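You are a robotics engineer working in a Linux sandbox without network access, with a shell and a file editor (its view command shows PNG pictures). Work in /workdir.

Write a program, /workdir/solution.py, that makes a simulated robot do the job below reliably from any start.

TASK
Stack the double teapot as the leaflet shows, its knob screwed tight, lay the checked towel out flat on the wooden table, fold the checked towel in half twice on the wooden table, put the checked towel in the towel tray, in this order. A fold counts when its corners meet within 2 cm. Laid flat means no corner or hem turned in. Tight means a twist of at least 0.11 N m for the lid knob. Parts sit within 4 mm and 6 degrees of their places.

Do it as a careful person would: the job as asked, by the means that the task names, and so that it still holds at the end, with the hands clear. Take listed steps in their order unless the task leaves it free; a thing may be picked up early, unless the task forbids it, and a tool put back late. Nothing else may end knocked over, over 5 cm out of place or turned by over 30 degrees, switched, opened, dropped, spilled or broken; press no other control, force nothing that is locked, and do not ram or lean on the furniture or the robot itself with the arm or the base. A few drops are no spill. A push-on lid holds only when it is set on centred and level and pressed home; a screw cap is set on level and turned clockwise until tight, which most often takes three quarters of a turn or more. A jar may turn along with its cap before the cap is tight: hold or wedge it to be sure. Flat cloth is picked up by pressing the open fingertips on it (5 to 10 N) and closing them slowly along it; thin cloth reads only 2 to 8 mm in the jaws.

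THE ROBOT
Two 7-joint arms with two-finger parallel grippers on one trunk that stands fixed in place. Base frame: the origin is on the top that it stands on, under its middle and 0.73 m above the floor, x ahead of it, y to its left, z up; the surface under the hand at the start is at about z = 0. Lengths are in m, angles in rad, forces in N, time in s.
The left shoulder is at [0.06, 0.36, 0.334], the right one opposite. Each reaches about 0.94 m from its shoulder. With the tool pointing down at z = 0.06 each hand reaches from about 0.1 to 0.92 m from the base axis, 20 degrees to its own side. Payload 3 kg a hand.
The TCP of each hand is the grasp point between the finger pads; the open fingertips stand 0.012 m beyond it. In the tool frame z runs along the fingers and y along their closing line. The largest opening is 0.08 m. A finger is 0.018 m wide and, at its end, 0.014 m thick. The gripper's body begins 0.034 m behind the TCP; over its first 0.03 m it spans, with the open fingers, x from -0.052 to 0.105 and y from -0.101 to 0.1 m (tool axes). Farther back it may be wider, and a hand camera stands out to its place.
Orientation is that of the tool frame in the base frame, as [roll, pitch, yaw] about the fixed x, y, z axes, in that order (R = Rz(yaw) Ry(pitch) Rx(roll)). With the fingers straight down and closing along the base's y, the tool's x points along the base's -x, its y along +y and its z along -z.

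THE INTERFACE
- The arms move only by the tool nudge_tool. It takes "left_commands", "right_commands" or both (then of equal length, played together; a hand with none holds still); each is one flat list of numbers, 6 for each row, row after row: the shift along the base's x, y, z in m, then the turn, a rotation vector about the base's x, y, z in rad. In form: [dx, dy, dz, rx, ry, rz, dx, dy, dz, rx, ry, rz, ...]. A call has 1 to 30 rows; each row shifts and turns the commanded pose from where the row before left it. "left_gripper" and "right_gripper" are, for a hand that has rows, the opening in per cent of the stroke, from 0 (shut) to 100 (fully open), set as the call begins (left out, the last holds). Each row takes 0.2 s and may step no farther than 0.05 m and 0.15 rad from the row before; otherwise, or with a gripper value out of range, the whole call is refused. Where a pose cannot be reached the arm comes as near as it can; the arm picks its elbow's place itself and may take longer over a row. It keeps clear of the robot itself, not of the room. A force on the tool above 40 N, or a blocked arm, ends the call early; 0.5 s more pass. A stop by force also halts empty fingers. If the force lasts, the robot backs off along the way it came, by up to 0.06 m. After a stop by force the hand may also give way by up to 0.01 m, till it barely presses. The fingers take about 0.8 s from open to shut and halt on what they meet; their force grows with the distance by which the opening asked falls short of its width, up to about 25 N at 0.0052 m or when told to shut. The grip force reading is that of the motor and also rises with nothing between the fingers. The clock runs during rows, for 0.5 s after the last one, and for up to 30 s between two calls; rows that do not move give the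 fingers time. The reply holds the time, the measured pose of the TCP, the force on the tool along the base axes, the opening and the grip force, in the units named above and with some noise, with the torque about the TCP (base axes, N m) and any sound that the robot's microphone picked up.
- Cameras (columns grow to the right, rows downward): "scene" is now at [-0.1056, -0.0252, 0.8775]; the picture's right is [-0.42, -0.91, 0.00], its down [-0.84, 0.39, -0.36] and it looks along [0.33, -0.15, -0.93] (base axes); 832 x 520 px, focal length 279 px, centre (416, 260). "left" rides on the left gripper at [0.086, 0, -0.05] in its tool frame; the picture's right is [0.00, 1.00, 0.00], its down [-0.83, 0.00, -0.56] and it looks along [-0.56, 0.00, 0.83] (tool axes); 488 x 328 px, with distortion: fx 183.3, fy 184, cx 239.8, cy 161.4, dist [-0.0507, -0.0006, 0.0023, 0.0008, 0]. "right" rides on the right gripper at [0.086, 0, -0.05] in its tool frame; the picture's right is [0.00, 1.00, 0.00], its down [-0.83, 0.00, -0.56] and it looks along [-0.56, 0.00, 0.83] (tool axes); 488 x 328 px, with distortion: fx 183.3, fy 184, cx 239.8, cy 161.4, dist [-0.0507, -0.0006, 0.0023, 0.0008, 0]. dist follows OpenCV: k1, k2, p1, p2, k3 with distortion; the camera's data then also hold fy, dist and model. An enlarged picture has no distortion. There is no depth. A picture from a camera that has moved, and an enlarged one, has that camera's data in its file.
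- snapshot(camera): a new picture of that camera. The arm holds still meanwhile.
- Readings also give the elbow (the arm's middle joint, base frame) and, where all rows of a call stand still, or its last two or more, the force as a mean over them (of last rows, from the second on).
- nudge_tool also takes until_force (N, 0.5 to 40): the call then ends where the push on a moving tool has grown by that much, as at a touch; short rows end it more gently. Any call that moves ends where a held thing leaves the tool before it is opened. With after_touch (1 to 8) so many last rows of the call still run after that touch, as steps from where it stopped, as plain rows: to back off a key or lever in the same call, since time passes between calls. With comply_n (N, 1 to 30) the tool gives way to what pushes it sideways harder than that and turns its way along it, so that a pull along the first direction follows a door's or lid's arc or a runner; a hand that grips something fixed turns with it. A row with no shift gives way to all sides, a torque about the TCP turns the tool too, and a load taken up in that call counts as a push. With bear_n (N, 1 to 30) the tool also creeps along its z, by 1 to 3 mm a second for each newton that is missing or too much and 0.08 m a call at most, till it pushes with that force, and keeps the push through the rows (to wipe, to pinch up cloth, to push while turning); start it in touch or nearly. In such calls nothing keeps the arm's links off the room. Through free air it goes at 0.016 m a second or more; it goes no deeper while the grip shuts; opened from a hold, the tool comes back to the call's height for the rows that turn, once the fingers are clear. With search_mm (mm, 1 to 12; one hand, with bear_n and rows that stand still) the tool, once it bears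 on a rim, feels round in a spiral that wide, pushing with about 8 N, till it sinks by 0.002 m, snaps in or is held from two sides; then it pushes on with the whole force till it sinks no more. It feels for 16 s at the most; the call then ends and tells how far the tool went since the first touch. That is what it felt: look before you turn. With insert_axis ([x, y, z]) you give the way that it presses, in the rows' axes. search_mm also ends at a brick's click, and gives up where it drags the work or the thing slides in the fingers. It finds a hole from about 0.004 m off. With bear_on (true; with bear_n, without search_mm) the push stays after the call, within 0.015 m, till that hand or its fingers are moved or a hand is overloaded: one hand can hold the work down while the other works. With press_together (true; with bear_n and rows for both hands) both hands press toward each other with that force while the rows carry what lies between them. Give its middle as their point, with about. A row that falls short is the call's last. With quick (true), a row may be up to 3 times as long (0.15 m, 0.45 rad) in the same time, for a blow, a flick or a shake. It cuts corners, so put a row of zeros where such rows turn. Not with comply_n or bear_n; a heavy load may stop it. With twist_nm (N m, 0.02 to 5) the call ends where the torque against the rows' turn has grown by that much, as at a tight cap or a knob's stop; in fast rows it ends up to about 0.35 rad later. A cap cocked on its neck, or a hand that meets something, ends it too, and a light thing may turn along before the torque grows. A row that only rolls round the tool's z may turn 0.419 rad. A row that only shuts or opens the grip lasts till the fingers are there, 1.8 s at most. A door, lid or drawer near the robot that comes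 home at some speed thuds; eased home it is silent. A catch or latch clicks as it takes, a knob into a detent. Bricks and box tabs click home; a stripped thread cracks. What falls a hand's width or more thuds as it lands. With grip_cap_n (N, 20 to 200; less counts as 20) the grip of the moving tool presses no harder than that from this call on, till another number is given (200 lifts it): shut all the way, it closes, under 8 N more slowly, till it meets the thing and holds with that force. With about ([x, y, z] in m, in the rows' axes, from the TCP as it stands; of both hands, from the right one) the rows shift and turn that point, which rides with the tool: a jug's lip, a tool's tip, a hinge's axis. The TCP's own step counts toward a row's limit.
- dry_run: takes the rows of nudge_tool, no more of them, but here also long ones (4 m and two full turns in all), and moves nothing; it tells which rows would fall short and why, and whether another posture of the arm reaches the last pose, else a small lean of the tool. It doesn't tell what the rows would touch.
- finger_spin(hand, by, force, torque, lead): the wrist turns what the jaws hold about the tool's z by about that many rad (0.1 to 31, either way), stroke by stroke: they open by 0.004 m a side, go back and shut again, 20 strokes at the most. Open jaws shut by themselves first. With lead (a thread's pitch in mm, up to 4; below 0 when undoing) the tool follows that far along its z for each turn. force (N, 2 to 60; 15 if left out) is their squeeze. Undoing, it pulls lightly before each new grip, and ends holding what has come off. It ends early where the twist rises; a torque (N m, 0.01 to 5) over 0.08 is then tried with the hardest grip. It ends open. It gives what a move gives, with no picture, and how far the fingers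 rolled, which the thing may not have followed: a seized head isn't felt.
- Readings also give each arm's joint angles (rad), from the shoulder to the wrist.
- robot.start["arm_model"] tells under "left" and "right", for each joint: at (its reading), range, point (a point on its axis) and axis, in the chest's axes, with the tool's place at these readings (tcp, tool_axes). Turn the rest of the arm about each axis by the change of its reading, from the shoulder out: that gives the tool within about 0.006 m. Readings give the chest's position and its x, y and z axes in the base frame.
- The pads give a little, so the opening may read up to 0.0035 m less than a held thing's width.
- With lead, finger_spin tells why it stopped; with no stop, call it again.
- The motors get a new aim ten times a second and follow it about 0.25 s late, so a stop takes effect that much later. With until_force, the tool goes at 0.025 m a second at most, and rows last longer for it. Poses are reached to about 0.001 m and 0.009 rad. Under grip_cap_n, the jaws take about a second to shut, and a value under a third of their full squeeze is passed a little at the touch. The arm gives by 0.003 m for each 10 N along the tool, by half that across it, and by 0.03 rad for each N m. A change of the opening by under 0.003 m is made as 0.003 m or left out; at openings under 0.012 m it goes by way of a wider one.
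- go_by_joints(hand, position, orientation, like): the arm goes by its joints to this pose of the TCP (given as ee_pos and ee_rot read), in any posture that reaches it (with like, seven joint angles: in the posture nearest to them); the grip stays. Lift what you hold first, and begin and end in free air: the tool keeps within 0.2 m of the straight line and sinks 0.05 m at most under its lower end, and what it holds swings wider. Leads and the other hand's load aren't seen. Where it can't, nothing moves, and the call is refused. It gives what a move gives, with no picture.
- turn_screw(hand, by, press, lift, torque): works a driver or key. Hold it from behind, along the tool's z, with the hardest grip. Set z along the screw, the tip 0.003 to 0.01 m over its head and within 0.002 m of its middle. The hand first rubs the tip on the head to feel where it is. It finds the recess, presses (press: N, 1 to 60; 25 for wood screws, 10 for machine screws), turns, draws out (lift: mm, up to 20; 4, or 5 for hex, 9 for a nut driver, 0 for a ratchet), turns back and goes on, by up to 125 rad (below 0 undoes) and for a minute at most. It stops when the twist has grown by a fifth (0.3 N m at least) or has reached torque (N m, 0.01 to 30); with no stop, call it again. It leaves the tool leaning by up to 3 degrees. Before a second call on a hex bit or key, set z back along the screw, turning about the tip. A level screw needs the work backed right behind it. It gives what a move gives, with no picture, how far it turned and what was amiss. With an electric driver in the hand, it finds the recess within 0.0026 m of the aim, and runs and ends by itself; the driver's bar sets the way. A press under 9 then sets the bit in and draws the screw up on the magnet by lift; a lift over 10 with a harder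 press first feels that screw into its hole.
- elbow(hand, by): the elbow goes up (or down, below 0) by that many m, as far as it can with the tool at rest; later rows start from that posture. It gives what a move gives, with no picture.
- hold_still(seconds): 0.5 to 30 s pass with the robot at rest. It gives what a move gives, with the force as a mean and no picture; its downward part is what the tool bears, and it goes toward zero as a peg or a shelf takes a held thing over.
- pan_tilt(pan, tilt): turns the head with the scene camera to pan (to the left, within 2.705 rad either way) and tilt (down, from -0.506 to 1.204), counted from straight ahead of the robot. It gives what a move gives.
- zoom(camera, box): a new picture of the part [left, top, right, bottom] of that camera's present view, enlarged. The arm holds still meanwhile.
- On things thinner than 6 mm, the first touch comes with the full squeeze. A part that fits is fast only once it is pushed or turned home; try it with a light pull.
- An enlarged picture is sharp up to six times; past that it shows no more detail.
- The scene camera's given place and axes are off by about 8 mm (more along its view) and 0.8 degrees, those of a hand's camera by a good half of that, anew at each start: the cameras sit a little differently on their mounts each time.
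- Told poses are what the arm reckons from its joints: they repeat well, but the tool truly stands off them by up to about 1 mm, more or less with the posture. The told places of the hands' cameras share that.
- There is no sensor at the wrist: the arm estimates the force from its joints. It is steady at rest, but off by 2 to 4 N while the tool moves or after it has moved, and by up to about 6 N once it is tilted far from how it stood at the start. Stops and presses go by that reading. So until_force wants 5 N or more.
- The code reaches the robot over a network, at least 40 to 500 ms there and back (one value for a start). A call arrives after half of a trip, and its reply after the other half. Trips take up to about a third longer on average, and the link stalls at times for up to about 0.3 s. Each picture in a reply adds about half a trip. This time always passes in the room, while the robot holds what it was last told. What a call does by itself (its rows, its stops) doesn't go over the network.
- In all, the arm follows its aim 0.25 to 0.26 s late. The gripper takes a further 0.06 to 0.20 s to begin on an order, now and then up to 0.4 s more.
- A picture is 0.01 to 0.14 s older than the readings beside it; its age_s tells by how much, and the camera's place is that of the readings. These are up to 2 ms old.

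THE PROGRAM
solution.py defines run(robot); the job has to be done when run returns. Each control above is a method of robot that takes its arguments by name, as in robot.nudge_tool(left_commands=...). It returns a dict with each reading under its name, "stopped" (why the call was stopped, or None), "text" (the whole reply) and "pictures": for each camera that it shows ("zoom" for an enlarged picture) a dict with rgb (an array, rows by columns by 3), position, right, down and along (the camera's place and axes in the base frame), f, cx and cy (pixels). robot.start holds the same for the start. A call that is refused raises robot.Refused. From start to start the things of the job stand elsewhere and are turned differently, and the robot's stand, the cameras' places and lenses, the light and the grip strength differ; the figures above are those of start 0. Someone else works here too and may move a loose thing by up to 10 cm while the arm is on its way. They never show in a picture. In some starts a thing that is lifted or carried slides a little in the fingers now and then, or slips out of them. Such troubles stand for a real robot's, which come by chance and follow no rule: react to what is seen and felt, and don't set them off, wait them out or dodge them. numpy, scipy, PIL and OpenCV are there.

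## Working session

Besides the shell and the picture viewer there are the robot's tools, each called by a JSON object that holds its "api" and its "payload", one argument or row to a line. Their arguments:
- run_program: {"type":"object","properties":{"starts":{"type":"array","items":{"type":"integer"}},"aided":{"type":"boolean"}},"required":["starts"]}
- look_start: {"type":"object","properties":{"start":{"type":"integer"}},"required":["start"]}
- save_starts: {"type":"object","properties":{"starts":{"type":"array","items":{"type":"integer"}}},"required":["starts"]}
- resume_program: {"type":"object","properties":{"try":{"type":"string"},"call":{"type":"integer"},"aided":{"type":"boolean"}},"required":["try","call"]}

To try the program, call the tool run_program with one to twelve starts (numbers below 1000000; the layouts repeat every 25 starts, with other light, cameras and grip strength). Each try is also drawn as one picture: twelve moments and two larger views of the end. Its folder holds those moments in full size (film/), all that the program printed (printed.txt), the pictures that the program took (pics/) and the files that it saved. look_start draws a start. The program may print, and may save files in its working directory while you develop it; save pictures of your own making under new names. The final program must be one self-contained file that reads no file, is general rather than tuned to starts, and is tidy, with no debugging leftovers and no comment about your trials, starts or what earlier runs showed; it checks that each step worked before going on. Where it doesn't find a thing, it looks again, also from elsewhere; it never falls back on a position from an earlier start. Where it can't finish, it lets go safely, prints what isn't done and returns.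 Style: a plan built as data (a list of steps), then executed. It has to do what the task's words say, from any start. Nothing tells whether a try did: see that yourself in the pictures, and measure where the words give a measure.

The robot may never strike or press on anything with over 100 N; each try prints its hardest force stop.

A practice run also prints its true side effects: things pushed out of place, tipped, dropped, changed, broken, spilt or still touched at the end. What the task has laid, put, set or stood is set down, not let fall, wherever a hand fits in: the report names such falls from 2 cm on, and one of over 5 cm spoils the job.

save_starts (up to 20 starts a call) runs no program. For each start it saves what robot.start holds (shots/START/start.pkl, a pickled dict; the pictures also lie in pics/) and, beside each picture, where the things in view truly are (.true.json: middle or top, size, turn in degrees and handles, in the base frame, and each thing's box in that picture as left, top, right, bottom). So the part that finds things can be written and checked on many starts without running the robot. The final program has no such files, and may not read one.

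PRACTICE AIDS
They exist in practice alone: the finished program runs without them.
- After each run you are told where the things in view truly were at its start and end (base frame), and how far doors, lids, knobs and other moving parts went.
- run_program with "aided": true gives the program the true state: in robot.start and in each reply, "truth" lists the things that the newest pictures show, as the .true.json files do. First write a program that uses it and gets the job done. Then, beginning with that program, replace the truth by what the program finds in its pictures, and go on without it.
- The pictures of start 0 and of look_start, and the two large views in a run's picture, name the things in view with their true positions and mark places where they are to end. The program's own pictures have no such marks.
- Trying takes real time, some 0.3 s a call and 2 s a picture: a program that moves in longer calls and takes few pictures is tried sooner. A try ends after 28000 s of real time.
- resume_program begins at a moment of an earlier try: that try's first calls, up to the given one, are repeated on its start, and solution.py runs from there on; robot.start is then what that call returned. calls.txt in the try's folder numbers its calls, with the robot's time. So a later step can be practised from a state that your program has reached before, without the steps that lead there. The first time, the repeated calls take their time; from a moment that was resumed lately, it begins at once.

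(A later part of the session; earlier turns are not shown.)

```bash
cd /workdir && cat src/c_view.py src/d_shapes.py
```

```text
# ---------------------------------------------------------------- cameras

HAND_CAMERA = Pose(np.array([0.086, 0.0, -0.05]), np.array([[0, -0.8275, -0.5615], [1, 0, 0], [0, -0.5615, 0.8275]]))
DIRECTIONS = 8


def hand_pixels(tool, points):
    """Where points fall in the plain picture of a hand camera."""
    local = carry(inverse(compose(tool, HAND_CAMERA)), points)
    xy = local[:, :2] / np.maximum(local[:, 2:], 1e-3)
    return 183.6 * xy * (1 - 0.05 * np.minimum((xy ** 2).sum(1, keepdims=True), 3)) + [240, 162]


def sample(image, pixels, outside=0.0):
    """Interpolated values of an image at an array of pixel positions."""
    flat = pixels.reshape(-1, 2)
    padded = np.zeros(((len(flat) // 512 + 1) * 512, 2), np.float32)
    padded[:len(flat)] = np.clip(flat, -9, 9999)
    values = cv2.remap(image, padded.reshape(-1, 512, 2), None, cv2.INTER_LINEAR, borderValue=(outside,) * 4)
    return values.reshape((-1,) + image.shape[2:])[:len(flat)].reshape(pixels.shape[:-1] + image.shape[2:])


def disc(radius):
    return cv2.getStructuringElement(cv2.MORPH_ELLIPSE, (2 * int(radius) + 1,) * 2)


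def hues(rgb):
    """Red and blue against green, as logarithms."""
    log = np.log(cv2.GaussianBlur(np.asarray(rgb, np.float32), (0, 0), 0.7) + 2)
    return log[..., ::2] - log[..., 1:2]


def wood_hue(rgb):
    """The hue of the table in this light: the commonest warm one."""
    values = hues(rgb).reshape(-1, 2)
    wood = np.array([0.24, -0.4])
    for reach in (0.25, 0.15, 0.08, 0.08):
        wood = np.median(np.vstack([values[norm(values - wood) < reach], wood]), axis=0)
    return wood


def colour_classes(rgb, wood):
    red, blue = np.moveaxis(hues(rgb) - wood, -1, 0)
    cool = blue > 0.16 - 0.15 * np.clip(red, -0.4, 0)
    grey = cool & (red > -0.42) & (red < 0.05)
    wooden = ~cool & (blue > -0.5) & (red > -0.2) & (red < 0.4)
    level = rgb.mean(2) / np.median(rgb.mean(2)[wooden] if wooden.any() else rgb)
    classes = dict(wood=wooden, cool=cool, grey=grey, dark=grey & (level < 0.85), light=grey & (level > 0.6),
                   blue=cool & (red < -0.42), red=(red > 0.25) & (blue > 0.1), yellow=(blue <= -0.5) & (red < 0.18))
    return {name: mask.astype(np.float32) for name, mask in classes.items()}


class View:
    """An enlarged picture with its camera, corrected by the measured error of the camera's mount."""

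    def __init__(self, picture, mount, wood):
        self.told = Pose(np.array(picture["position"]), Rotation.from_matrix(
            np.column_stack([picture[key] for key in ("right", "down", "along")])).as_matrix())
        self.f, self.centre = picture["f"], np.array([picture["cx"], picture["cy"]]) - 0.5
        self.rgb = cv2.GaussianBlur(np.asarray(picture["rgb"], np.float32), (0, 0), 0.9)
        self.clear = np.zeros(self.rgb.shape[:2], np.float32)
        self.clear[3:-3, 3:-3] = 1
        level = cv2.GaussianBlur(self.rgb.mean(2), (0, 0), 3)[..., None] + 0.2 * np.median(self.rgb) + 3
        self.slopes = [cv2.Sobel(self.rgb, -1, *order, scale=0.125) / level for order in ((1, 0), (0, 1))]
        self.colours, self.spreads = colour_classes(self.rgb, wood), {}
        self.remount(mount)

    def remount(self, mount):
        self.camera = compose(self.told, Pose(mount[:3], turn(mount[3:])))
        return self

    def project(self, points):
        local = (points - self.camera.p) @ self.camera.R
        return self.f * local[..., :2] / np.maximum(local[..., 2:], 1e-3) + self.centre

    def scale(self, point):
        """Pixels to the metre at a point."""
        return self.f / max((point - self.camera.p) @ self.camera.R[:, 2], 1e-3)

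    def on_plane(self, pixels, z):
        rays = np.concatenate([(pixels - self.centre) / self.f, np.ones(pixels.shape[:-1] + (1,))], -1) @ self.camera.R.T
        return self.camera.p + rays * (z - self.camera.p[2]) / np.minimum(rays[..., 2:], -1e-3)

    def sees(self, points):
        return sample(self.clear, self.project(points)) > 0.5

    def hide(self, points, margin=2):
        """Leaves out the part of the picture that a convex body covers."""
        hull = cv2.convexHull(np.clip(self.project(points), -9999, 9999).round().astype(np.int32))
        cv2.fillConvexPoly(self.clear, hull, 0)
        cv2.polylines(self.clear, [hull], True, 0, 2 * margin)

    def paint(self, colour, points):
        """At which of the points a colour shows."""
        return sample(self.colours[colour] * self.clear, self.project(points)) > 0.5

    def edge(self, dx, dy, normals):
        """From 0 to 1: how clearly slopes make an edge across the normals."""
        across = ((dx * normals[..., :1] + dy * normals[..., 1:]) ** 2).mean(-1)
        total = (dx ** 2 + dy ** 2).mean(-1) + 1e-9
        return (across / total) ** 4 * across / (across + 0.035 ** 2), np.sqrt(across)

    def spread(self, reach):
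        """For each direction, the clearest edge within reach of each pixel."""
        if reach not in self.spreads:
            normals = heading(np.arange(DIRECTIONS) * np.pi / DIRECTIONS)[:, :2].astype(np.float32)
            self.spreads[reach] = np.array([cv2.dilate(self.edge(*self.slopes, n)[0], disc(reach)) for n in normals])
        return self.spreads[reach]

    def match(self, pixels, normals, reach):
        """For points of a contour: the edge that each belongs to, and how clear that is."""
        steps = np.linspace(-reach - 1, reach + 1, 2 * int(reach + 1) * 2 + 1)
        probes = pixels[:, None] + steps[:, None] * normals[:, None]
        clarity, height = self.edge(*(sample(s, probes) for s in self.slopes), normals[:, None])
        before, here, after = height[:, :-2], height[:, 1:-1], height[:, 2:]
        merit = clarity[:, 1:-1] * np.sqrt(here) * ((here >= before) & (here > after)) / (1 + 2 * (steps[1:-1] / reach) ** 2)
        best = np.arange(len(pixels)), merit.argmax(1)
        fine = 0.5 * (before - after)[best] / np.minimum((before + after - 2 * here)[best], -1e-9)
        offset = steps[1:-1][best[1]] + np.clip(fine, -0.5, 0.5) * (steps[1] - steps[0])
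        return pixels + offset[:, None] * normals, clarity[:, 1:-1][best] * (merit[best] > 0)


def hand_boxes(gap):
    """The hand as boxes (low and high corners) in the tool's frame; the fingers come first."""
    fingers = [((-wide, gap / 2, back), (wide, gap / 2 + thick, front))
               for wide, thick, back, front in ((0.009, 0.016, -0.01, 0.012), (0.011, 0.027, -0.034, -0.01))]
    fingers += [((low[0], -high[1], low[2]), (high[0], -low[1], high[2])) for low, high in fingers]
    return np.array(fingers + [((-0.027, -0.101, -0.11), (0.027, 0.101, -0.034)), ((-0.052, -0.02, -0.11), (0, 0.02, -0.034)),
                               ((0, -0.025, -0.11), (0.112, 0.025, -0.034)), ((-0.046, -0.046, -0.2), (0.046, 0.046, -0.11))])


def box(low, high):
    return np.array(list(itertools.product(*zip(low, high))))


def look(arm, points=None):
    """An enlarged picture of the points, or of all in sight, by the arm's camera."""
    pixels = np.array([[0, 0], [488, 328]]) if points is None else np.clip(hand_pixels(arm.pose, points), 0, [488, 328])
    middle, size = (pixels.min(0) + pixels.max(0)) / 2, np.ptp(pixels, axis=0)
    half = np.array([244, 164]) * np.clip(max(size / [488, 328]), 1 / 6, 1)
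    middle = np.clip(middle, half, [488, 328] - half)
    frame = [int(round(v)) for v in np.r_[middle - half, middle + half]]
    picture = arm.rig.call("zoom", camera=arm.name, box=frame)["pictures"]["zoom"]
    if arm.wood is None:
        arm.wood = wood_hue(picture["rgb"])
    view = View(picture, arm.mount, arm.wood)
    for low, high in hand_boxes(arm.gap)[:4]:
        view.hide(carry(arm.pose, box(low, high)), 4)
    return view


# ---------------------------------------------------------------- the things' shapes (sizes in mm)

AROUND = heading(np.arange(64) * np.pi / 32)
BOARD_TOP = 0.010


def circles(*profile, every=1):
    """Points on circles given as (radius, height)."""
    return np.vstack([(r * AROUND[::every] + h * UP) / 1000 for r, h in profile])


def line(*corners):
    """Points along a line through corners given as (x, height)."""
    return np.vstack([np.linspace([a[0], 0, a[1]], [b[0], 0, b[1]], 4) for a, b in zip(corners, corners[1:])]) / 1000


def tube(points, radius):
    return (points[:, None] + radius / 1000 * np.vstack([np.eye(3), -np.eye(3)])).reshape(-1, 3)


def ball(middle, radius):
    return middle + radius * unit(box([-1] * 3, [1] * 3).tolist() + np.vstack([np.eye(3), -np.eye(3)]).tolist())


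def axes_tilted(*tilts):
    """Upright, and all round at each of these tilts in degrees."""
    return [UP] + [np.cos(rad(tilt)) * UP + np.sin(rad(tilt)) * way for tilt in tilts for way in AROUND[::8 if tilt < 12 else 4 if tilt < 45 else 2]]


# edges: (number of probes, points of a convex piece), from the top down; colours: (class, points); hulls: convex
# pieces that make it up; axes: the ways it may lean; limbs: the colours that tell how it is turned.
class Kind:
    def __init__(self, name, edges, colours, hulls, axes, limbs=()):
        self.name, self.edges, self.colours, self.hulls, self.axes, self.limbs = name, edges, colours, hulls, axes, limbs
        self.solid = np.vstack(hulls)
        self.height = self.solid[:, 2].max()
        self.centre, self.radius = UP * self.height / 2, norm(hulls[0][:, :2]).max()

    def resting(self, middle, axis=UP):
        """Its pose with its middle above a point, its lowest point between the table's and the board's top."""
        R = swing(UP, axis)
        return Pose(at_height(middle - R @ self.centre, BOARD_TOP / 2 - (self.solid @ R[2]).min()), R)


def pot(name, rim, body, handle, spout, axes):
    edges = [(50, circles(rim[0])), (50, circles(rim[1])), (60, circles(*body))]
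    hulls = [circles((0.7 * body[0][0], 0), *body, *rim, every=2)] + np.split(tube(handle, 11), 3) + np.split(tube(spout, 11), 3)
    return Kind(name, edges, [("blue", circles(*body[3:], every=4)), ("cool", circles((0.6 * rim[0][0], rim[0][1]), every=8))],
                hulls, axes, [("grey", handle[2:9]), ("blue", spout[2:])])


KETTLE = pot("kettle", [(41.8, 100), (45.45, 100)], [(66, 18), (71, 38), (70, 49), (67.5, 58), (61, 69), (52, 79)],
             line((72, 81), (98, 84), (109, 73), (109, 29)), line((-78, 37), (-94, 51), (-99, 71), (-105, 91)), [UP])
TEAPOT = pot("teapot", [(27, 79), (30, 79)], [(47, 20), (53, 33), (52, 41), (49, 49), (43, 56), (36, 62)],
             line((54, 59), (74, 60), (82, 51), (82, 23)), line((-62, 35), (-70, 49), (-72, 60), (-75, 69)), axes_tilted(8, 16))
STRAINER = Kind("strainer",
                [(50, circles((29.5, 55))), (40, circles((27.2, 55))), (40, circles((22.75, 44))),
                 (40, circles((29.5, 46), (29.5, 55))), (40, circles((21, 0), (23, 44)))],
                [("grey", circles((12, 42), (0, 30), every=8))],
                [circles((21, 0), (22, 22), (29.5, 46), (29.5, 55), every=4)], axes_tilted(8, 16, 79))
LID = Kind("lid", [(24, circles((2.2, 21), (2.2, 39))), (70, circles((29.7, 15))), (50, circles((29.7, 7), (29.7, 15)))],
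           [("blue", circles((13, 20), (22, 17), every=8))],
           [circles((26, 0), (29.7, 15), (15, 20), every=4), circles((2, 21), (2, 30), (2, 39), every=16)], axes_tilted(8, 16, 24))
COLLAR = Kind("collar", [(60, circles((14.2, 8))), (20, circles((4, 8))), (20, circles((3.3, 6.1)))],
              [("grey", circles((9, 8), every=4))], [circles((14.2, 0), (14.2, 8), every=4)], axes_tilted(10, 20, 32))
KNOB = Kind("knob", [(30, circles((8, 20))), (40, circles((12.5, 16))), (50, circles((12.3, 0), (12.5, 16)))],
            [("dark", circles((3, 20), (7, 20), every=8))], [circles((12.5, 0), (12.5, 16), (8, 20), every=4)], axes_tilted(11, 24, 90))


def sheet(corner, first, second, step):
    """Points that cover a parallelogram."""
    a, b = (np.linspace(0, 1, int(norm(side) / step) + 2) for side in (np.array(first), np.array(second)))
    return (np.array(corner) + a[:, None, None] * first + b[:, None] * second).reshape(-1, 3)


BOARD_HALF = np.array([0.16, 0.145])
BOARD_EDGES = [(160, box([*-BOARD_HALF, BOARD_TOP], [*BOARD_HALF, BOARD_TOP])[::2])]
LEAFLET_FACE = np.array([-0.0965, 0, 0.265])
LEAFLET_SOLID = np.vstack([sheet([x, -0.21, 0], [0, 0.42, 0], LEAFLET_FACE * [way, 1, 1], 0.025) for x, way in ((0, 1), (-0.193, -1))])
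LEAFLET_COLOURS = [("light", np.vstack([np.linspace([0, -0.2, 0], [0, 0.2, 0], 11) + share * LEAFLET_FACE for share in (0.03, 0.3)])),
                   ("wood", np.vstack([np.linspace([0.01, -0.2, 0], [0.01, 0.2, 0], 11), box([-0.01, -0.225, 0], [0, 0.225, 0])]))]
TRAY_HALF, TRAY_TOP = np.array([0.1025, 0.135]), 0.03
TRAY_RIM = np.vstack([np.linspace(a, b, 25) for a, b in itertools.combinations(box([*-TRAY_HALF, TRAY_TOP], [*TRAY_HALF, TRAY_TOP])[::2], 2)
                      if (a == b).sum() == 2])


def tilt_of(pose):
    return angle_between(pose.R[:, 2], UP)
```

```bash
cd /workdir && cat src/e_fit.py src/f_table.py src/g_scene.py
```

```text
# ---------------------------------------------------------------- finding shapes in pictures

def contour(edges, pose, view, density=1.0):
    """The edges that a thing shows: evenly spread points in its own frame, and their normals in the picture."""
    found, hulls = [(np.zeros((0, 3)), np.zeros((0, 2)))], []
    eye = carry(inverse(pose), view.camera.p)
    for count, points in edges:
        flat = points[0, 2] == points[-1, 2]
        if flat and eye[2] < points[0, 2] + 0.2 * norm(eye[:2]):
            continue
        pixels = view.project(carry(pose, points))
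        ring = cv2.convexHull(pixels.astype(np.float32), returnPoints=False).ravel()
        ring = np.r_[ring, ring[0]]
        sides = np.diff(pixels[ring], axis=0)
        run, outward = np.r_[0, np.cumsum(norm(sides))], unit(sides[:, ::-1] * [1, -1])
        marks = (np.arange(int(count * density)) + 0.5) * run[-1] / int(count * density)
        spots = np.column_stack([np.interp(marks, run, c) for c in np.hstack([points, pixels])[ring].T])
        outside = [(spots[:, 3:] @ normals.T - offsets).max(1) for normals, offsets in hulls]
        shown = np.ones(len(marks), bool)
        if hulls and not flat:
            shown = np.min(outside, axis=0) > 1
        elif hulls and (points[0, ::2] < edges[0][1][0, ::2]).all():
            shown = outside[-1] < -1
        hulls.append((outward, (outward * pixels[ring[1:]]).sum(1)))
        found.append((spots[shown, :3], outward[np.clip(np.searchsorted(run, marks) - 1, 0, len(sides) - 1)][shown]))
    return tuple(np.vstack(column) for column in zip(*found))


def matches(edges, pose, view, reach):
    """The contour's points in view, their normals, and the edges found within reach (m) with their clarity."""
    points, normals = contour(edges, pose, view)
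    seen = view.sees(carry(pose, points))
    pixels = view.project(carry(pose, points[seen]))
    return (points[seen], normals[seen]) + view.match(pixels, normals[seen], max(1.5, reach * view.scale(pose.p)))


def misfit(pose, view, found):
    points, normals, edges, _ = found
    return ((view.project(carry(pose, points)) - edges) * normals).sum(1)


def robust_misfit(pose, view, found, size):
    errors = misfit(pose, view, found)
    return np.sign(errors) * size * np.sqrt(found[3] * np.log1p((errors / size) ** 2))


def quality(edges, pose, views):
    """The share of the contour that the pictures bear out."""
    marks = []
    for view in views:
        found = matches(edges, pose, view, 0.0005)
        marks.append(found[3] / (1 + (misfit(pose, view, found) / max(1.0, 0.0005 * view.scale(pose.p))) ** 4))
    return np.concatenate(marks).sum() / max(sum(map(len, marks)), 0.4 * sum(count for count, _ in edges))


def refine(edges, pose, views, doubt, reaches=(0.002, 0.001, 0.0006)):
    """The pose that fits the edges best; doubt tells how far it may shift and turn about its own axes."""
    pivot, x = edges[0][1].mean(0), np.zeros(6)

    def stirred(x):
        return shifted(about(pose, pivot, turn(x[3:])), x[:3])

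    def errors(x, found, size):
        now = stirred(x)
        return np.concatenate([robust_misfit(now, view, f, size) for view, f in zip(views, found)] + [x / doubt])

    for reach in reaches:
        found = [matches(edges, stirred(x), view, reach) for view in views]
        x = least_squares(errors, x, args=(found, 0.4 + 300 * reach), x_scale=[1, 1, 1, 30, 30, 30], method="lm", max_nfev=60).x
    return stirred(x)


def lattice(step, *spans):
    """Shifts in steps, up to the spans along x, y and z."""
    axes = [np.arange(-int(span / step + 0.5), int(span / step + 0.5) + 1) * step for span in spans]
    return np.stack(np.meshgrid(*axes), -1).reshape(-1, len(spans))


def scan(edges, pose, views, step, span, rise):
    """The score and the best of the poses shifted by up to span sideways and rise up or down."""
    shifts = lattice(step, span, span, rise)
    total, count = np.zeros(len(shifts)), np.zeros(len(shifts))
    for view in views:
        points, normals = contour(edges, pose, view, 0.4)
        spread = view.spread(int(np.clip(0.6 * step * view.scale(pose.p), 1, 12)))
        pixels = np.clip(view.project(carry(pose, points) + shifts[:, None]) + 0.5, 0, np.array(spread.shape[:0:-1]) - 1).astype(int)
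        columns, rows = pixels[..., 0], pixels[..., 1]
        seen = view.clear[rows, columns]
        total += (spread[np.round(bearing(normals) * DIRECTIONS / np.pi).astype(int) % DIRECTIONS, rows, columns] * seen).sum(1)
        count += seen.sum(1)
    scores = total / np.maximum(count, 0.16 * sum(n for n, _ in edges))
    return scores.max(), shifted(pose, shifts[scores.argmax()])


def colour_share(colours, views, place):
    """How much of the coloured points, put somewhere by place(points), shows its colour."""
    total, count = 0.0, 0.0
    for view in views:
        for name, points in colours:
            pixels = view.project(place(points))
            seen = sample(view.clear, pixels)
            total, count = total + (sample(view.colours[name], pixels) * seen).sum(-1), count + seen.sum(-1)
    return total / np.maximum(count, 0.6 * sum(len(points) for _, points in colours))


def best(scored, count=1):
    return sorted(scored, key=lambda entry: -entry[0])[:count]


FREE, LEVEL, FLAT = ((0.01, 0.01, rise, tip, tip, 1e-4) for rise, tip in ((0.004, 0.3), (0.004, 0.001), (0.00005, 0.001)))


def fit(kind, poses, views, span, rise=0.005, doubt=FREE, thorough=False):
    """The score and the pose of a thing that is within span of one of these poses, the first being the likeliest."""
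    def polished(pose):
        pose = refine(kind.edges, scan(kind.edges, pose, views, 0.0007, 0.002, min(rise, 0.0014))[1], views, doubt, (0.001, 0.0006))
        colour = colour_share(kind.colours, views, lambda points: carry(pose, points))
        return quality(kind.edges, pose, views) * min(1.0, 0.25 + colour), pose

    rough = [scan(kind.edges, pose, views, max(span / 5, 0.0007), span, rise) for pose in poses]
    results = [polished(refine(kind.edges, pose, views, doubt, (0.002, 0.001))) for _, pose in rough[:1] + best(rough[1:], 2)]
    if thorough:
        pose = best(results)[0][1]
        results += [polished(about(pose, kind.edges[0][1].mean(0), turn(rad(5) * way))) for way in AROUND[::16]]
    return best(results)[0]


def with_limbs(kind, pose, views):
    """The pose turned about its axis to where handle and spout are seen, and how well they are."""
    angles = rad(np.arange(360))
    turns = pose.R @ turn(angles[:, None] * UP)
    shares = colour_share(kind.limbs, views, lambda points: pose.p + np.einsum("aij,nj->ani", turns, points))
    peak = np.convolve(np.tile(shares, 3), np.ones(7), "same")[360:720].argmax()
    near = np.arange(peak - 14, peak + 15)
    weights = np.maximum(shares[near % 360] - 0.6 * shares[peak], 0) + 1e-9
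    return shares[peak], Pose(pose.p, pose.R @ turn(UP * rad(near @ weights / weights.sum())))


def candidates(kind, views, spots, count):
    """The spots at which the colours speak most for a thing."""
    inside, around = (colour_share(colours, views, lambda points: spots[:, None] + points + UP * BOARD_TOP / 2)
                      for colours in (kind.colours, [("wood", (1.3 * kind.radius + 0.005) * AROUND[::4] + kind.centre)]))
    scores, chosen = inside * (0.3 + around), []
    while len(chosen) < count and scores.max() > 0.25:
        close = norm(spots - spots[scores.argmax()]) < kind.radius
        weights = np.maximum(scores[close] - 0.8 * scores.max(), 0)
        chosen.append(weights @ spots[close] / weights.sum())
        scores[close] = 0
    return chosen


def detect(kind, views, spots):
    """Scores and poses of what may be the thing at or near the spots, the likeliest first."""
    found = []
    for spot in candidates(kind, views, spots, 5):
        near = [view for view in views if view.sees(spot + kind.centre)] or views
        found.append(fit(kind, [kind.resting(spot, axis) for axis in kind.axes], near[:2], 0.015, 0))
        if found[-1][0] > 0.55:
            break
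    return best(found, 3)


def find_board(views, kettle, facing):
    """The board that the kettle stands on, with its x axis near the direction facing."""
    tries = [scan(BOARD_EDGES, Pose(at_height(kettle.p, 0), turned(facing + rad(a))), views, 0.004, 0.12, 0) for a in range(-10, 11, 2)]
    return refine(BOARD_EDGES, best(tries)[0][1], views, (0.01, 0.01, 1e-5, 1e-4, 1e-4, 0.1), (0.005, 0.003))


def find_leaflet(views, spots, facing):
    """Score and pose of the foot of the leaflet's front."""
    found = []
    for R in (turned(facing + rad(a)) for a in range(-27, 28, 3)):
        scores = colour_share(LEAFLET_COLOURS, views, lambda points: spots[:, None] + points @ R.T)
        found.append((scores.max(), Pose(spots[scores > scores.max() - 0.01].mean(0), R)))
    return best(found)[0]


# ---------------------------------------------------------------- the table

CELL = 0.005
GRID = np.stack(np.meshgrid(np.arange(-0.15, 1.15, CELL), np.arange(-1.1, 0.6, CELL), [0.0]), -1)[:, :, 0]


def painted(views, colour, points=GRID):
    return np.any([view.paint(colour, points) for view in views], axis=0)


def largest(mask):
    _, labels, stats, _ = cv2.connectedComponentsWithStats(mask.astype(np.uint8))
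    return labels == 1 + stats[1:, cv2.CC_STAT_AREA].argmax() if len(stats) > 1 else mask


def grown(mask, cells):
    """The mask grown by that many cells, or shrunk if they are below 0."""
    return (cv2.dilate if cells > 0 else cv2.erode)(mask.astype(np.uint8), disc(abs(cells))) > 0


def filled(mask):
    return cv2.fillConvexPoly(np.zeros(mask.shape, np.uint8), cv2.convexHull(cv2.findNonZero(mask.astype(np.uint8))), 1) > 0


class Table:
    """Its top as far as it was seen, with the directions out (to the front edge) and along (to the right)."""

    def __init__(self, views):
        self.bare = largest(grown(grown(painted(views, "wood"), -1), 1))
        if self.bare.sum() * CELL ** 2 < 0.1:
            raise Trouble("the table is not in view")
        self.top = filled(self.bare)
        rim = GRID[self.bare & grown(~self.bare & painted(views, "cool") & ~grown(self.top, -5), 2)]
        angles = rad(np.arange(-20, 66, 0.5))
        depths = rim @ heading(angles).T
        limits = np.percentile(depths, 95, axis=0)
        index = np.exp(-np.abs(depths - limits) / 0.012).sum(0).argmax()
        self.facing, self.edge = angles[index], np.median(depths[depths[:, index] > limits[index] - 0.025, index]) - CELL / 2
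        self.out, self.along = heading(self.facing), heading(self.facing - np.pi / 2)

    def spots(self, middle, reach, every=1):
        points = GRID[::every, ::every][grown(self.top, 2)[::every, ::every]]
        return points[norm((points - middle)[:, :2]) < reach]


def find_tray(views):
    """The tray's pose, with y along its length, or None unless all of it is in view."""
    points = GRID[largest(grown(grown(painted(views, "yellow", GRID + UP * TRAY_TOP), -1), 1))]
    if len(points) < 100:
        return None
    middle, size, angle = cv2.minAreaRect(points[:, :2].astype(np.float32))
    if np.abs(np.sort(size) - 2 * TRAY_HALF).max() > 0.025:
        return None
    return Pose(at_height(middle, 0), turned(rad(angle) + (size[0] > size[1]) * np.pi / 2))


# ---------------------------------------------------------------- what stands where, and ways round it

def box_distance(points, low, high):
    beyond = np.maximum(low - points, points - high)
    return norm(np.maximum(beyond, 0)) + np.minimum(beyond.max(-1), 0)


def segment_distance(points, a, b):
    share = np.clip((points - a) @ (b - a) / ((b - a) @ (b - a) + 1e-12), 0, 1)
    return norm(points - a - share[:, None] * (b - a))


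def within_reach(arm, pose):
    """The pose, drawn toward the shoulder or pushed from it till the arm reaches it."""
    for _ in range(40):
        span = arm.joints(pose)[2]
        if 0.23 < span < 0.708:
            break
        pose = shifted(pose, 0.008 * np.sign(0.5 - span) * heading(arm.azimuth(pose.p)))
    return pose


class Scene:
    """The robot and all that it knows of the table."""

    def __init__(self, robot):
        self.rig = Rig(robot)
        self.left, self.right = self.rig.left, self.rig.right
        self.table = self.board = self.leaflet = self.tray = None
        self.things, self.stacked = {}, [KETTLE]

    def obstacles(self, things=None, without=()):
        """Points on all that stands on the table."""
        things = self.things if things is None else things
        solids = [(pose, kind.solid) for kind, pose in things.items() if kind not in without]
        solids += [(self.leaflet, LEAFLET_SOLID), (self.tray, TRAY_RIM)]
        return np.vstack([-UP] + [carry(pose, points) for pose, points in solids if pose is not None])

    def off_board(self, points):
        """How far points are outside the board's outline."""
        if self.board is None:
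            return np.ones(points.shape[:-1])
        return box_distance(carry(inverse(self.board), points)[..., :2], -BOARD_HALF, BOARD_HALF)

    def headroom(self, tool, gap):
        """How far the fingers, and the rest of the hand, are above table and board."""
        corners = carry(tool, np.array([box(*corner) for corner in hand_boxes(gap)]))
        heights = (corners[..., 2] - BOARD_TOP * (self.off_board(corners) < 0.003)).min(1)
        return heights[:4].min(), heights[4:].min()

    def room(self, arm, tool, gap, points):
        """The least distance from the hand and the arm to the points."""
        elbow, wrist, _ = arm.joints(tool)
        knuckle = tool.p - WRIST_BACK * tool.R[:, 2]
        links = min(segment_distance(points, a, b).min() - radius
                    for a, b, radius in ((knuckle, wrist, 0.065), (wrist, elbow, 0.07), (elbow, arm.shoulder, 0.08)))
        local = carry(inverse(tool), points[norm(points - tool.p) < 0.25])
        hand = box_distance(local[:, None], *hand_boxes(gap).transpose(1, 0, 2)).min(initial=0.1)
        return min(links, hand, wrist[2] - 0.08, self.headroom(tool, gap)[1])

    def travel(self, arm, goal, **options):
        """Moves the arm to the goal by the lowest way that is clear, also for what it holds."""
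        points, gap = self.obstacles(), max(arm.gap, options.get("gap", 0))
        tree, ways = cKDTree(points), []

        def room(tool):
            held = 1.0 if arm.load is None else tree.query(carry(compose(tool, arm.load.pose), arm.load.kind.solid))[0].min()
            return min(held, self.room(arm, tool, gap, points))

        start = arm.pose
        ends = [(end.p, 0.7 * room(end) - 0.001) for end in (start, goal)]
        for height in (0, 0.12, 0.17, 0.22, 0.27, 0.32, 0.38):
            stops = [within_reach(arm, Pose(at_height(end.p, height), end.R)) for end in (start, goal) if height > end.p[2] + 0.01] + [goal]
            poses = [arm.leg(a, b)(u) for a, b in zip([start] + stops, stops)
                     for u in np.linspace(0, 1, 3 + int(norm(b.p - a.p) / 0.02 + abs(arm.roll(b) - arm.roll(a)) / 0.2))]
            slack = min(room(pose) - min([0.02] + [least + 0.15 * norm(pose.p - p) for p, least in ends]) for pose in poses)
            ways.append((slack, stops))
            if slack >= 0:
                break
        slack, stops = best(ways)[0]
        if slack < -0.012:
            raise Trouble("no clear way for the %s arm" % arm.name)
        arm.go(*stops, **options)
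```

```bash
cd /workdir && cat src/h_survey.py src/i_grasp.py
```

```text
# ---------------------------------------------------------------- looking for the things

PARTS = [TEAPOT, LID, STRAINER, KNOB, COLLAR]
SURE = 0.33
PARKED = Pose(np.array([0.46, 0.36, 0.38]), tool_rot(np.pi))
# Poses from which the kettle's rim shows how the camera sits: yaw from the arm's direction, height, shift in the tool's x and y.
RIM_VIEWS = [(225, 0.29, -0.06, 0), (320, 0.21, -0.02, 0.03), (225, 0.17, 0, -0.02), (115, 0.21, -0.01, 0.03)]


def overhead(scene, point, height=0.44):
    """A pose of the right hand from which its camera looks nearly straight down on the point."""
    out = scene.table.out
    return within_reach(scene.right, Pose(at_height(point - 0.03 * out, height), tool_rot(scene.table.facing + np.pi, unit(-UP - 0.2 * out))))


def look_at_patch(scene, middle, along=0.185, out=0.125):
    return look(scene.right, at_height(middle, 0) + box([-along, -out, 0], [along, out, 0]) @ [scene.table.along, scene.table.out, UP])


def hide_thing(views, kind, pose):
    for view, hull in itertools.product(views, kind.hulls):
        view.hide(carry(pose, hull))


def spot_kettle(scene):
    """A wide view of the table, and about where the kettle is in it."""
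    arm = scene.right
    for azimuth in rad([15, -15, 45]):
        lookout = Pose(at_height(arm.shoulder + 0.5 * heading(azimuth), 0.47), tool_rot(azimuth + rad(190), unit(-UP - 0.2 * heading(azimuth))))
        scene.rig.follow({hand: [within_reach(hand, Pose(at_height(hand.pose.p, max(hand.pose.p[2], 0.38)), hand.pose.R)), goal]
                          for hand, goal in ((arm, lookout), (scene.left, PARKED))}, gap=STROKE)
        view = look(arm)
        scene.table = Table([view])
        spots = candidates(KETTLE, [view], scene.table.spots(arm.shoulder, 0.9, 2), 1)
        if spots:
            return view, spots[0]
    raise Trouble("the kettle is not in view")


def calibrate(scene):
    """Measures the kettle's place and the error of the camera's mount from views of the kettle's rim."""
    arm, kettle, rim = scene.right, scene.things[KETTLE], KETTLE.edges[:2]
    views, poses = [], []
    for yaw, height, x, y in RIM_VIEWS:
        R = tool_rot(arm.azimuth(kettle.p) + rad(yaw))
        scene.travel(arm, within_reach(arm, Pose(at_height(kettle.p, height) + R @ [x, y, 0], R)))
        views.append(look(arm, ball(kettle.p + UP * KETTLE.height, 0.062)))
        poses.append(fit(KETTLE, [shifted(kettle, UP * z) for z in (-0.008, 0, 0.008)], views[-1:], 0.016, 0.003, LEVEL)[1])

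    def errors(x, found, size):
        pose = shifted(kettle, np.r_[x[6:], 0])
        return np.concatenate([robust_misfit(pose, view.remount(x[:6]), f, size) for view, f in zip(views, found)] + [x[:3] / 0.004, x[3:6] / 0.008])

    x = np.r_[arm.mount, 0, 0]
    for size in (3.0, 0.8, 0.6):
        found = [matches(rim, pose, view, 0.0008) for pose, view in zip(poses, views)]
        x = least_squares(errors, x, args=(found, size), x_scale=0.001).x
        errors(x, found, size)
        poses = [shifted(kettle, np.r_[x[6:], 0])] * len(views)
    if min(quality(rim, poses[0], [view]) for view in views) < 0.45:
        raise Trouble("the views of the kettle do not agree")
    arm.mount, scene.things[KETTLE] = x[:6], poses[0]


def survey(scene):
    """Finds the table's edge, the board, the leaflet, the tray, the kettle and the loose parts."""
    arm = scene.right
    scene.things.clear()
    wide, spot = spot_kettle(scene)
    out, along = scene.table.out, scene.table.along
    middle = spot + 0.05 * along + 0.07 * out
    arm.go(overhead(scene, middle))
    whole = look_at_patch(scene, middle, 0.4, 0.26)
    tiles = [look_at_patch(scene, middle + 0.17 * i * along + 0.11 * j * out) for i in (-1, 1) for j in (-1, 1)]
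    found = detect(KETTLE, [whole], scene.table.spots(middle, 0.4))
    if not found or found[0][0] < SURE:
        raise Trouble("the kettle is not in view")
    kettle = found[0][1]
    scene.things[KETTLE] = Pose(at_height(kettle.p + UP * 0.1 @ kettle.R.T, BOARD_TOP), np.eye(3))
    spots = scene.table.spots(kettle.p, 0.55, 2)
    score, leaflet = find_leaflet([wide, whole], spots[(spots - kettle.p) @ out < -0.08], scene.table.facing)
    scene.leaflet = leaflet if score > 0.7 else None
    calibrate(scene)
    for view in [wide, whole] + tiles:
        view.remount(arm.mount)
    scene.table, scene.tray = Table([wide, whole]), find_tray([wide])
    scene.board = find_board([whole], scene.things[KETTLE], scene.table.facing)
    scene.things[KETTLE] = with_limbs(KETTLE, scene.things[KETTLE], tiles)[1]
    hide_thing(tiles, KETTLE, scene.things[KETTLE])
    for kind in PARTS:
        found = detect(kind, tiles, scene.table.spots(middle, 0.5))
        if found and found[0][0] > 0.4:
            scene.things[kind] = with_limbs(kind, found[0][1], tiles)[1] if kind.limbs else found[0][1]
            hide_thing(tiles, kind, scene.things[kind])
    for kind in PARTS:
        if kind not in scene.things:
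            seek(scene, kind, middle, tiles)


def close_views(scene, kind, pose):
    """Two pictures of a thing from close by, taken where nothing hides it."""
    arm, middle = scene.right, carry(pose, kind.centre)
    points, options = scene.obstacles(without=[kind]), []
    above = points[points[:, 2] > middle[2]].tolist() + [-UP]
    for yaw, rise in itertools.product(rad(np.arange(0, 360, 20)), (0.1, 0.15)):
        R = tool_rot(yaw)
        pair = [within_reach(arm, Pose(middle + R @ [-0.02, side, -rise - kind.height / 2], R)) for side in (-0.045, 0.045)]
        if not all(arm.reaches(tool) and hand_pixels(tool, middle[None])[0, 1] < 195 for tool in pair):
            continue
        room = min(scene.room(arm, tool, STROKE, points) for tool in pair)
        sight = min(segment_distance(np.array(above), middle, carry(tool, HAND_CAMERA.p)).min() for tool in pair) - kind.radius
        if room > 0.012:
            options.append((60 * min(sight, 0.005) - 0.3 * abs(arm.roll(pair[0]) - arm.roll(arm.pose)) - 6 * rise, pair))
    if not options:
        raise Trouble("no place from which to look at the " + kind.name)
    views = []
    for tool in sorted(best(options)[0][1], key=lambda tool: norm(tool.p - arm.pose.p)):
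        scene.travel(arm, tool, gap=STROKE)
        views.append(look(arm, ball(middle, norm(kind.solid - kind.centre).max() + 0.015)))
    return views


def inspect(scene, kind, pose):
    """Measures a thing that should be near the pose; tells whether it is there."""
    views = close_views(scene, kind, pose)
    middle = carry(pose, kind.centre)
    guesses = [kind.resting(middle, axis) for axis in kind.axes]
    if middle[2] > 0.09:
        guesses = [shifted(guess, middle - carry(guess, kind.centre)) for guess in guesses]
    score, pose = fit(kind, guesses, views, 0.012, thorough=True)
    if score > SURE:
        scene.things[kind] = with_limbs(kind, pose, views)[1] if kind.limbs else pose
    else:
        scene.things.pop(kind, None)
    return score > SURE


def seek(scene, kind, near, views=()):
    """Looks for a loose part, first near a point and then from other places over the table."""
    scene.things.pop(kind, None)
    out, along, kettle = scene.table.out, scene.table.along, scene.things[KETTLE].p
    places = [near, near + 0.12 * along] + [kettle + a * along + b * out for a, b in ((0.2, 0.12), (-0.15, 0.12), (0.2, -0.1), (-0.15, -0.1), (-0.45, 0))]
    for place in [None] * bool(views) + places:
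        if place is not None:
            scene.travel(scene.right, overhead(scene, place, 0.36), gap=STROKE)
            views = [look_at_patch(scene, place, 0.21, 0.15)]
            for other, pose in scene.things.items():
                hide_thing(views, other, pose)
        for score, pose in detect(kind, views, scene.table.spots(near, 0.9))[:2]:
            if score > 0.15 and inspect(scene, kind, pose):
                return
    raise Trouble("the %s is nowhere to be seen" % kind.name)


def locate(scene, kind):
    """The pose of a loose part as it is now."""
    last = scene.things.get(kind)
    if last is None or not inspect(scene, kind, last):
        seek(scene, kind, (last or scene.things[KETTLE]).p)
    return scene.things[kind]


# ---------------------------------------------------------------- taking and setting down the teapot's parts

# touch: height on the part at which the fingers take it; base: what it goes on; rise: its foot above that of its base.
Handling = namedtuple("Handling", "touch width base rise")
HANDLING = {TEAPOT: Handling(0.073, 0.060, KETTLE, 0.092), STRAINER: Handling(0.050, 0.059, TEAPOT, 0.037),
            LID: Handling(0.030, 0.004, STRAINER, 0.048), COLLAR: Handling(0.006, 0.0285, LID, 0.022),
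            KNOB: Handling(0.012, 0.025, LID, 0.032)}
Load = namedtuple("Load", "kind pose")
SMALL_LEANS, ALL_LEANS = (0, 10, 20), (0, 10, 20, 35, 45, 55, 67, 80, 90)


def opening(kind):
    return min(STROKE, max(HANDLING[kind].width + 0.018, 0.03))


def backed_off(kind, tool):
    """The tool drawn back till the fingers are clear of the part."""
    return shifted(tool, -tool.R[:, 2] * (kind.height - HANDLING[kind].touch + 0.022))


def holds(arm):
    if arm.load is not None and abs(arm.gap - HANDLING[arm.load.kind].width + 0.0005) > 0.0025 + 0.03 * arm.gap:
        arm.load = None
    return arm.load is not None


def crowding(scene, kind, tool, points):
    """The cost of working at a pose: 0 with room to spare, infinite where the arm cannot."""
    arm = scene.right
    poses = [tool, backed_off(kind, tool)]
    if not all(arm.reaches(pose) for pose in poses):
        return np.inf
    room = min(scene.room(arm, pose, opening(kind), points) for pose in poses)
    return np.inf if room < 0.002 else 150 * max(0.014 - room, 0)


def choose_grasp(scene, kind, pose, things, leans=SMALL_LEANS, onward=lambda load: 0):
    """The cheapest way to take a part from among these things, or None; onward tells the cost of what follows."""
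    arm, axis = scene.right, pose.R[:, 2]
    beneath = scene.stacked if pose.p[2] > 0.06 else []
    points = np.vstack([scene.obstacles(things, [kind] + beneath)] + [carry(pose, limb) for limb in kind.hulls[1:] if kind.limbs])
    level = unit(np.cross(UP, axis) + [1e-6, 0, 0])
    options = []
    for spin, lean in itertools.product(rad(np.arange(0, 360, 15)), {rad(way * lean) for lean in leans for way in (1, -1)}):
        closing = turn(axis * spin) @ level
        pointing = turn(closing * lean) @ -axis
        R, deep = np.column_stack([np.cross(closing, pointing), closing, pointing]), abs(lean) > 0.5
        for aside in (0, -0.005, 0.005) if pointing[2] < -0.6 and abs(closing[2]) < 0.45 else ():
            tool = Pose(pose.p + axis * HANDLING[kind].touch + R @ [aside, 0, 0 if deep else -0.007], R)
            awkward = 6 * abs(lean) + 3 * abs(closing[2]) + 2 * (1 + pointing[2]) + 500 * abs(aside)
            options.append((awkward + 0.2 * abs(arm.roll(tool) - arm.roll(arm.pose)), tool, 0.009 if deep else 0.0035))
    cheapest, choice = np.inf, None
    for cost, tool, spare in sorted(options, key=lambda option: option[0]):
        if cost > cheapest:
            break
        lift = max(0.001 - min(scene.headroom(tool, gap)[0] for gap in (opening(kind), HANDLING[kind].width)), 0)
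        if lift < spare:
            tool = shifted(tool, -lift * tool.R[:, 2])
            cost += 400 * lift + crowding(scene, kind, tool, points)
            cost += onward(Load(kind, compose(inverse(tool), pose))) if cost < cheapest else 0
            if cost < cheapest:
                cheapest, choice = cost, tool
    return choice


def choose_setting(scene, load, goals, points):
    """The cost and the tool's pose for the easiest of these poses of the held part."""
    arm = scene.right
    tools = [compose(goal, inverse(load.pose)) for goal in goals]
    costs = [crowding(scene, load.kind, tool, points) + 0.2 * abs(arm.roll(tool) - arm.roll(arm.pose)) + max(abs(arm.roll(tool)) - 2.2, 0) for tool in tools]
    return min(costs), tools[int(np.argmin(costs))]


def spun(pose):
    return [Pose(pose.p, turned(angle) @ pose.R) for angle in rad(np.arange(0, 360, 20))]


def feel_way(arm, goal, beyond=0.0, force=6.0):
    """Moves straight to the goal, and up to beyond past it, till it touches; tells whether it got to the goal."""
    way = unit(goal.p - arm.pose.p)
    for more in (0, 1.5, 3):
        rest = goal.p + beyond * way - arm.pose.p
        arm.nudge(rest, int(norm(rest) / 0.004) + 1, until_force=force + more)
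        if (goal.p - arm.pose.p) @ way < 0.003:
            return True
    return False


def pick(scene, kind, tool):
    """Takes a part and lifts it, after a last look that it is still where it was."""
    arm, pose = scene.right, scene.things[kind]
    scene.travel(arm, backed_off(kind, tool), gap=STROKE)
    score, seen = fit(kind, [pose], [look(arm, ball(carry(pose, kind.centre), 1.3 * norm(kind.solid - kind.centre).max()))], 0.004, 0, FLAT)
    if score < 0.25 or norm(seen.p - pose.p) > 0.003:
        raise Trouble("the %s is no longer where it was" % kind.name)
    tool = shifted(tool, seen.p - pose.p)
    arm.go(backed_off(kind, tool), gap=opening(kind))
    if not feel_way(arm, tool, force=9.0):
        raise Trouble("the fingers met something above the " + kind.name)
    arm.set_gap(0)
    local = compose(inverse(arm.pose), seen)
    arm.load = Load(kind, shifted(local, [0, -carry(local, UP * HANDLING[kind].touch)[1], 0]))
    if holds(arm):
        del scene.things[kind]
        arm.go(within_reach(arm, shifted(arm.pose, UP * (0.06 if pose.p[2] > 0.06 else 0.03))), speed=0.1)
    if not holds(arm):
        scene.things[kind] = pose
        raise Trouble("the fingers missed the " + kind.name)


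def release(scene):
    """Lets go of the part where it is and draws the fingers off it."""
    arm, kind = scene.right, scene.right.load.kind
    scene.things[kind], arm.load = compose(arm.pose, arm.load.pose), None
    arm.set_gap(opening(kind))
    arm.go(backed_off(kind, arm.pose), speed=0.1)


def seen_in_hand(scene, view):
    """Corrects the held part's pose in the hand where a picture shows that it has slid or swung."""
    arm, kind = scene.right, scene.right.load.kind
    pose = compose(arm.pose, arm.load.pose)
    unmoved = quality(kind.edges, refine(kind.edges, pose, [view], (0.0002, 0.0002, 0.0001, 0.003, 0.003, 1e-4), (0.001, 0.0006)), [view])
    swung = [about(pose, UP * HANDLING[kind].touch, turn(arm.load.pose.R[1] * angle)) for angle in rad([0, -5, 5, -10, 10, -17, 17])]
    found = fit(kind, swung, [view], 0.006, 0.006, thorough=True)[1]
    if quality(kind.edges, found, [view]) > max(unmoved + 0.06, 0.3):
        arm.load = Load(kind, compose(inverse(arm.pose), found))
    hide_thing([view], kind, compose(arm.pose, arm.load.pose))


def free_places(scene, kind, things):
    """Upright poses on bare, flat wood from which the part is easily taken while these things stand."""
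    arm, table = scene.right, scene.table
    spots = GRID[::5, ::5][grown(table.bare, -(kind.radius + 0.02) / CELL)[::5, ::5]]
    spots[:, 2] = BOARD_TOP * (scene.off_board(spots) < 0)
    size = norm(kind.solid[:, :2]).max()
    apart = cKDTree(scene.obstacles(without=[kind])[:, :2]).query(spots[:, :2])[0] - size
    spots = spots[(np.abs(scene.off_board(spots)) > kind.radius + 0.01) & (apart > 0.03) & (spots @ table.out < table.edge - 0.07)]
    costs = norm(spots - scene.things[KETTLE].p) + 3 * np.maximum(np.abs(norm((spots - arm.shoulder)[:, :2]) - 0.52) - 0.12, 0)
    places = (Pose(spot, np.eye(3)) for spot in spots[np.argsort(costs)][:150:2])
    return list(itertools.islice((place for place in places if choose_grasp(scene, kind, place, things, (0,))), 8))


def set_down(scene, goals):
    """Sets the held part down at the easiest of these poses."""
    arm, kind = scene.right, scene.right.load.kind
    cost, tool = choose_setting(scene, arm.load, goals, scene.obstacles())
    if np.isinf(cost):
        raise Trouble("no room to set the %s down" % kind.name)
    scene.travel(arm, shifted(tool, UP * 0.02))
    feel_way(arm, tool, 0.006)
    release(scene)


def set_aside(scene, kind, things):
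    """Moves a part to a handy place, upright if the hand can do that in one go, else turned so that it can next time."""
    pose, points = scene.things[kind], scene.obstacles(without=[kind])
    places = free_places(scene, kind, things)
    upright = [goal for place in places for goal in spun(place)]
    lying = []
    for place, aside in itertools.product(places, (0, -0.8, 0.8)):
        R = turned(scene.right.azimuth(place.p) + np.pi + aside - bearing(pose.R[:, 2])) @ pose.R
        lying.append(Pose(at_height(place.p - R @ kind.centre, place.p[2] - (kind.solid @ R[2]).min()), R))
    for goals in (upright, lying) if places else ():
        costs = {}

        def onward(load):
            key = tuple(load.pose.R[:, 2].round(2))
            if key not in costs:
                costs[key] = choose_setting(scene, load, goals, points)[0]
            return costs[key]

        tool = choose_grasp(scene, kind, pose, scene.things, ALL_LEANS, onward)
        if tool is not None:
            pick(scene, kind, tool)
            return set_down(scene, goals)
    raise Trouble("no way to take the " + kind.name)
```

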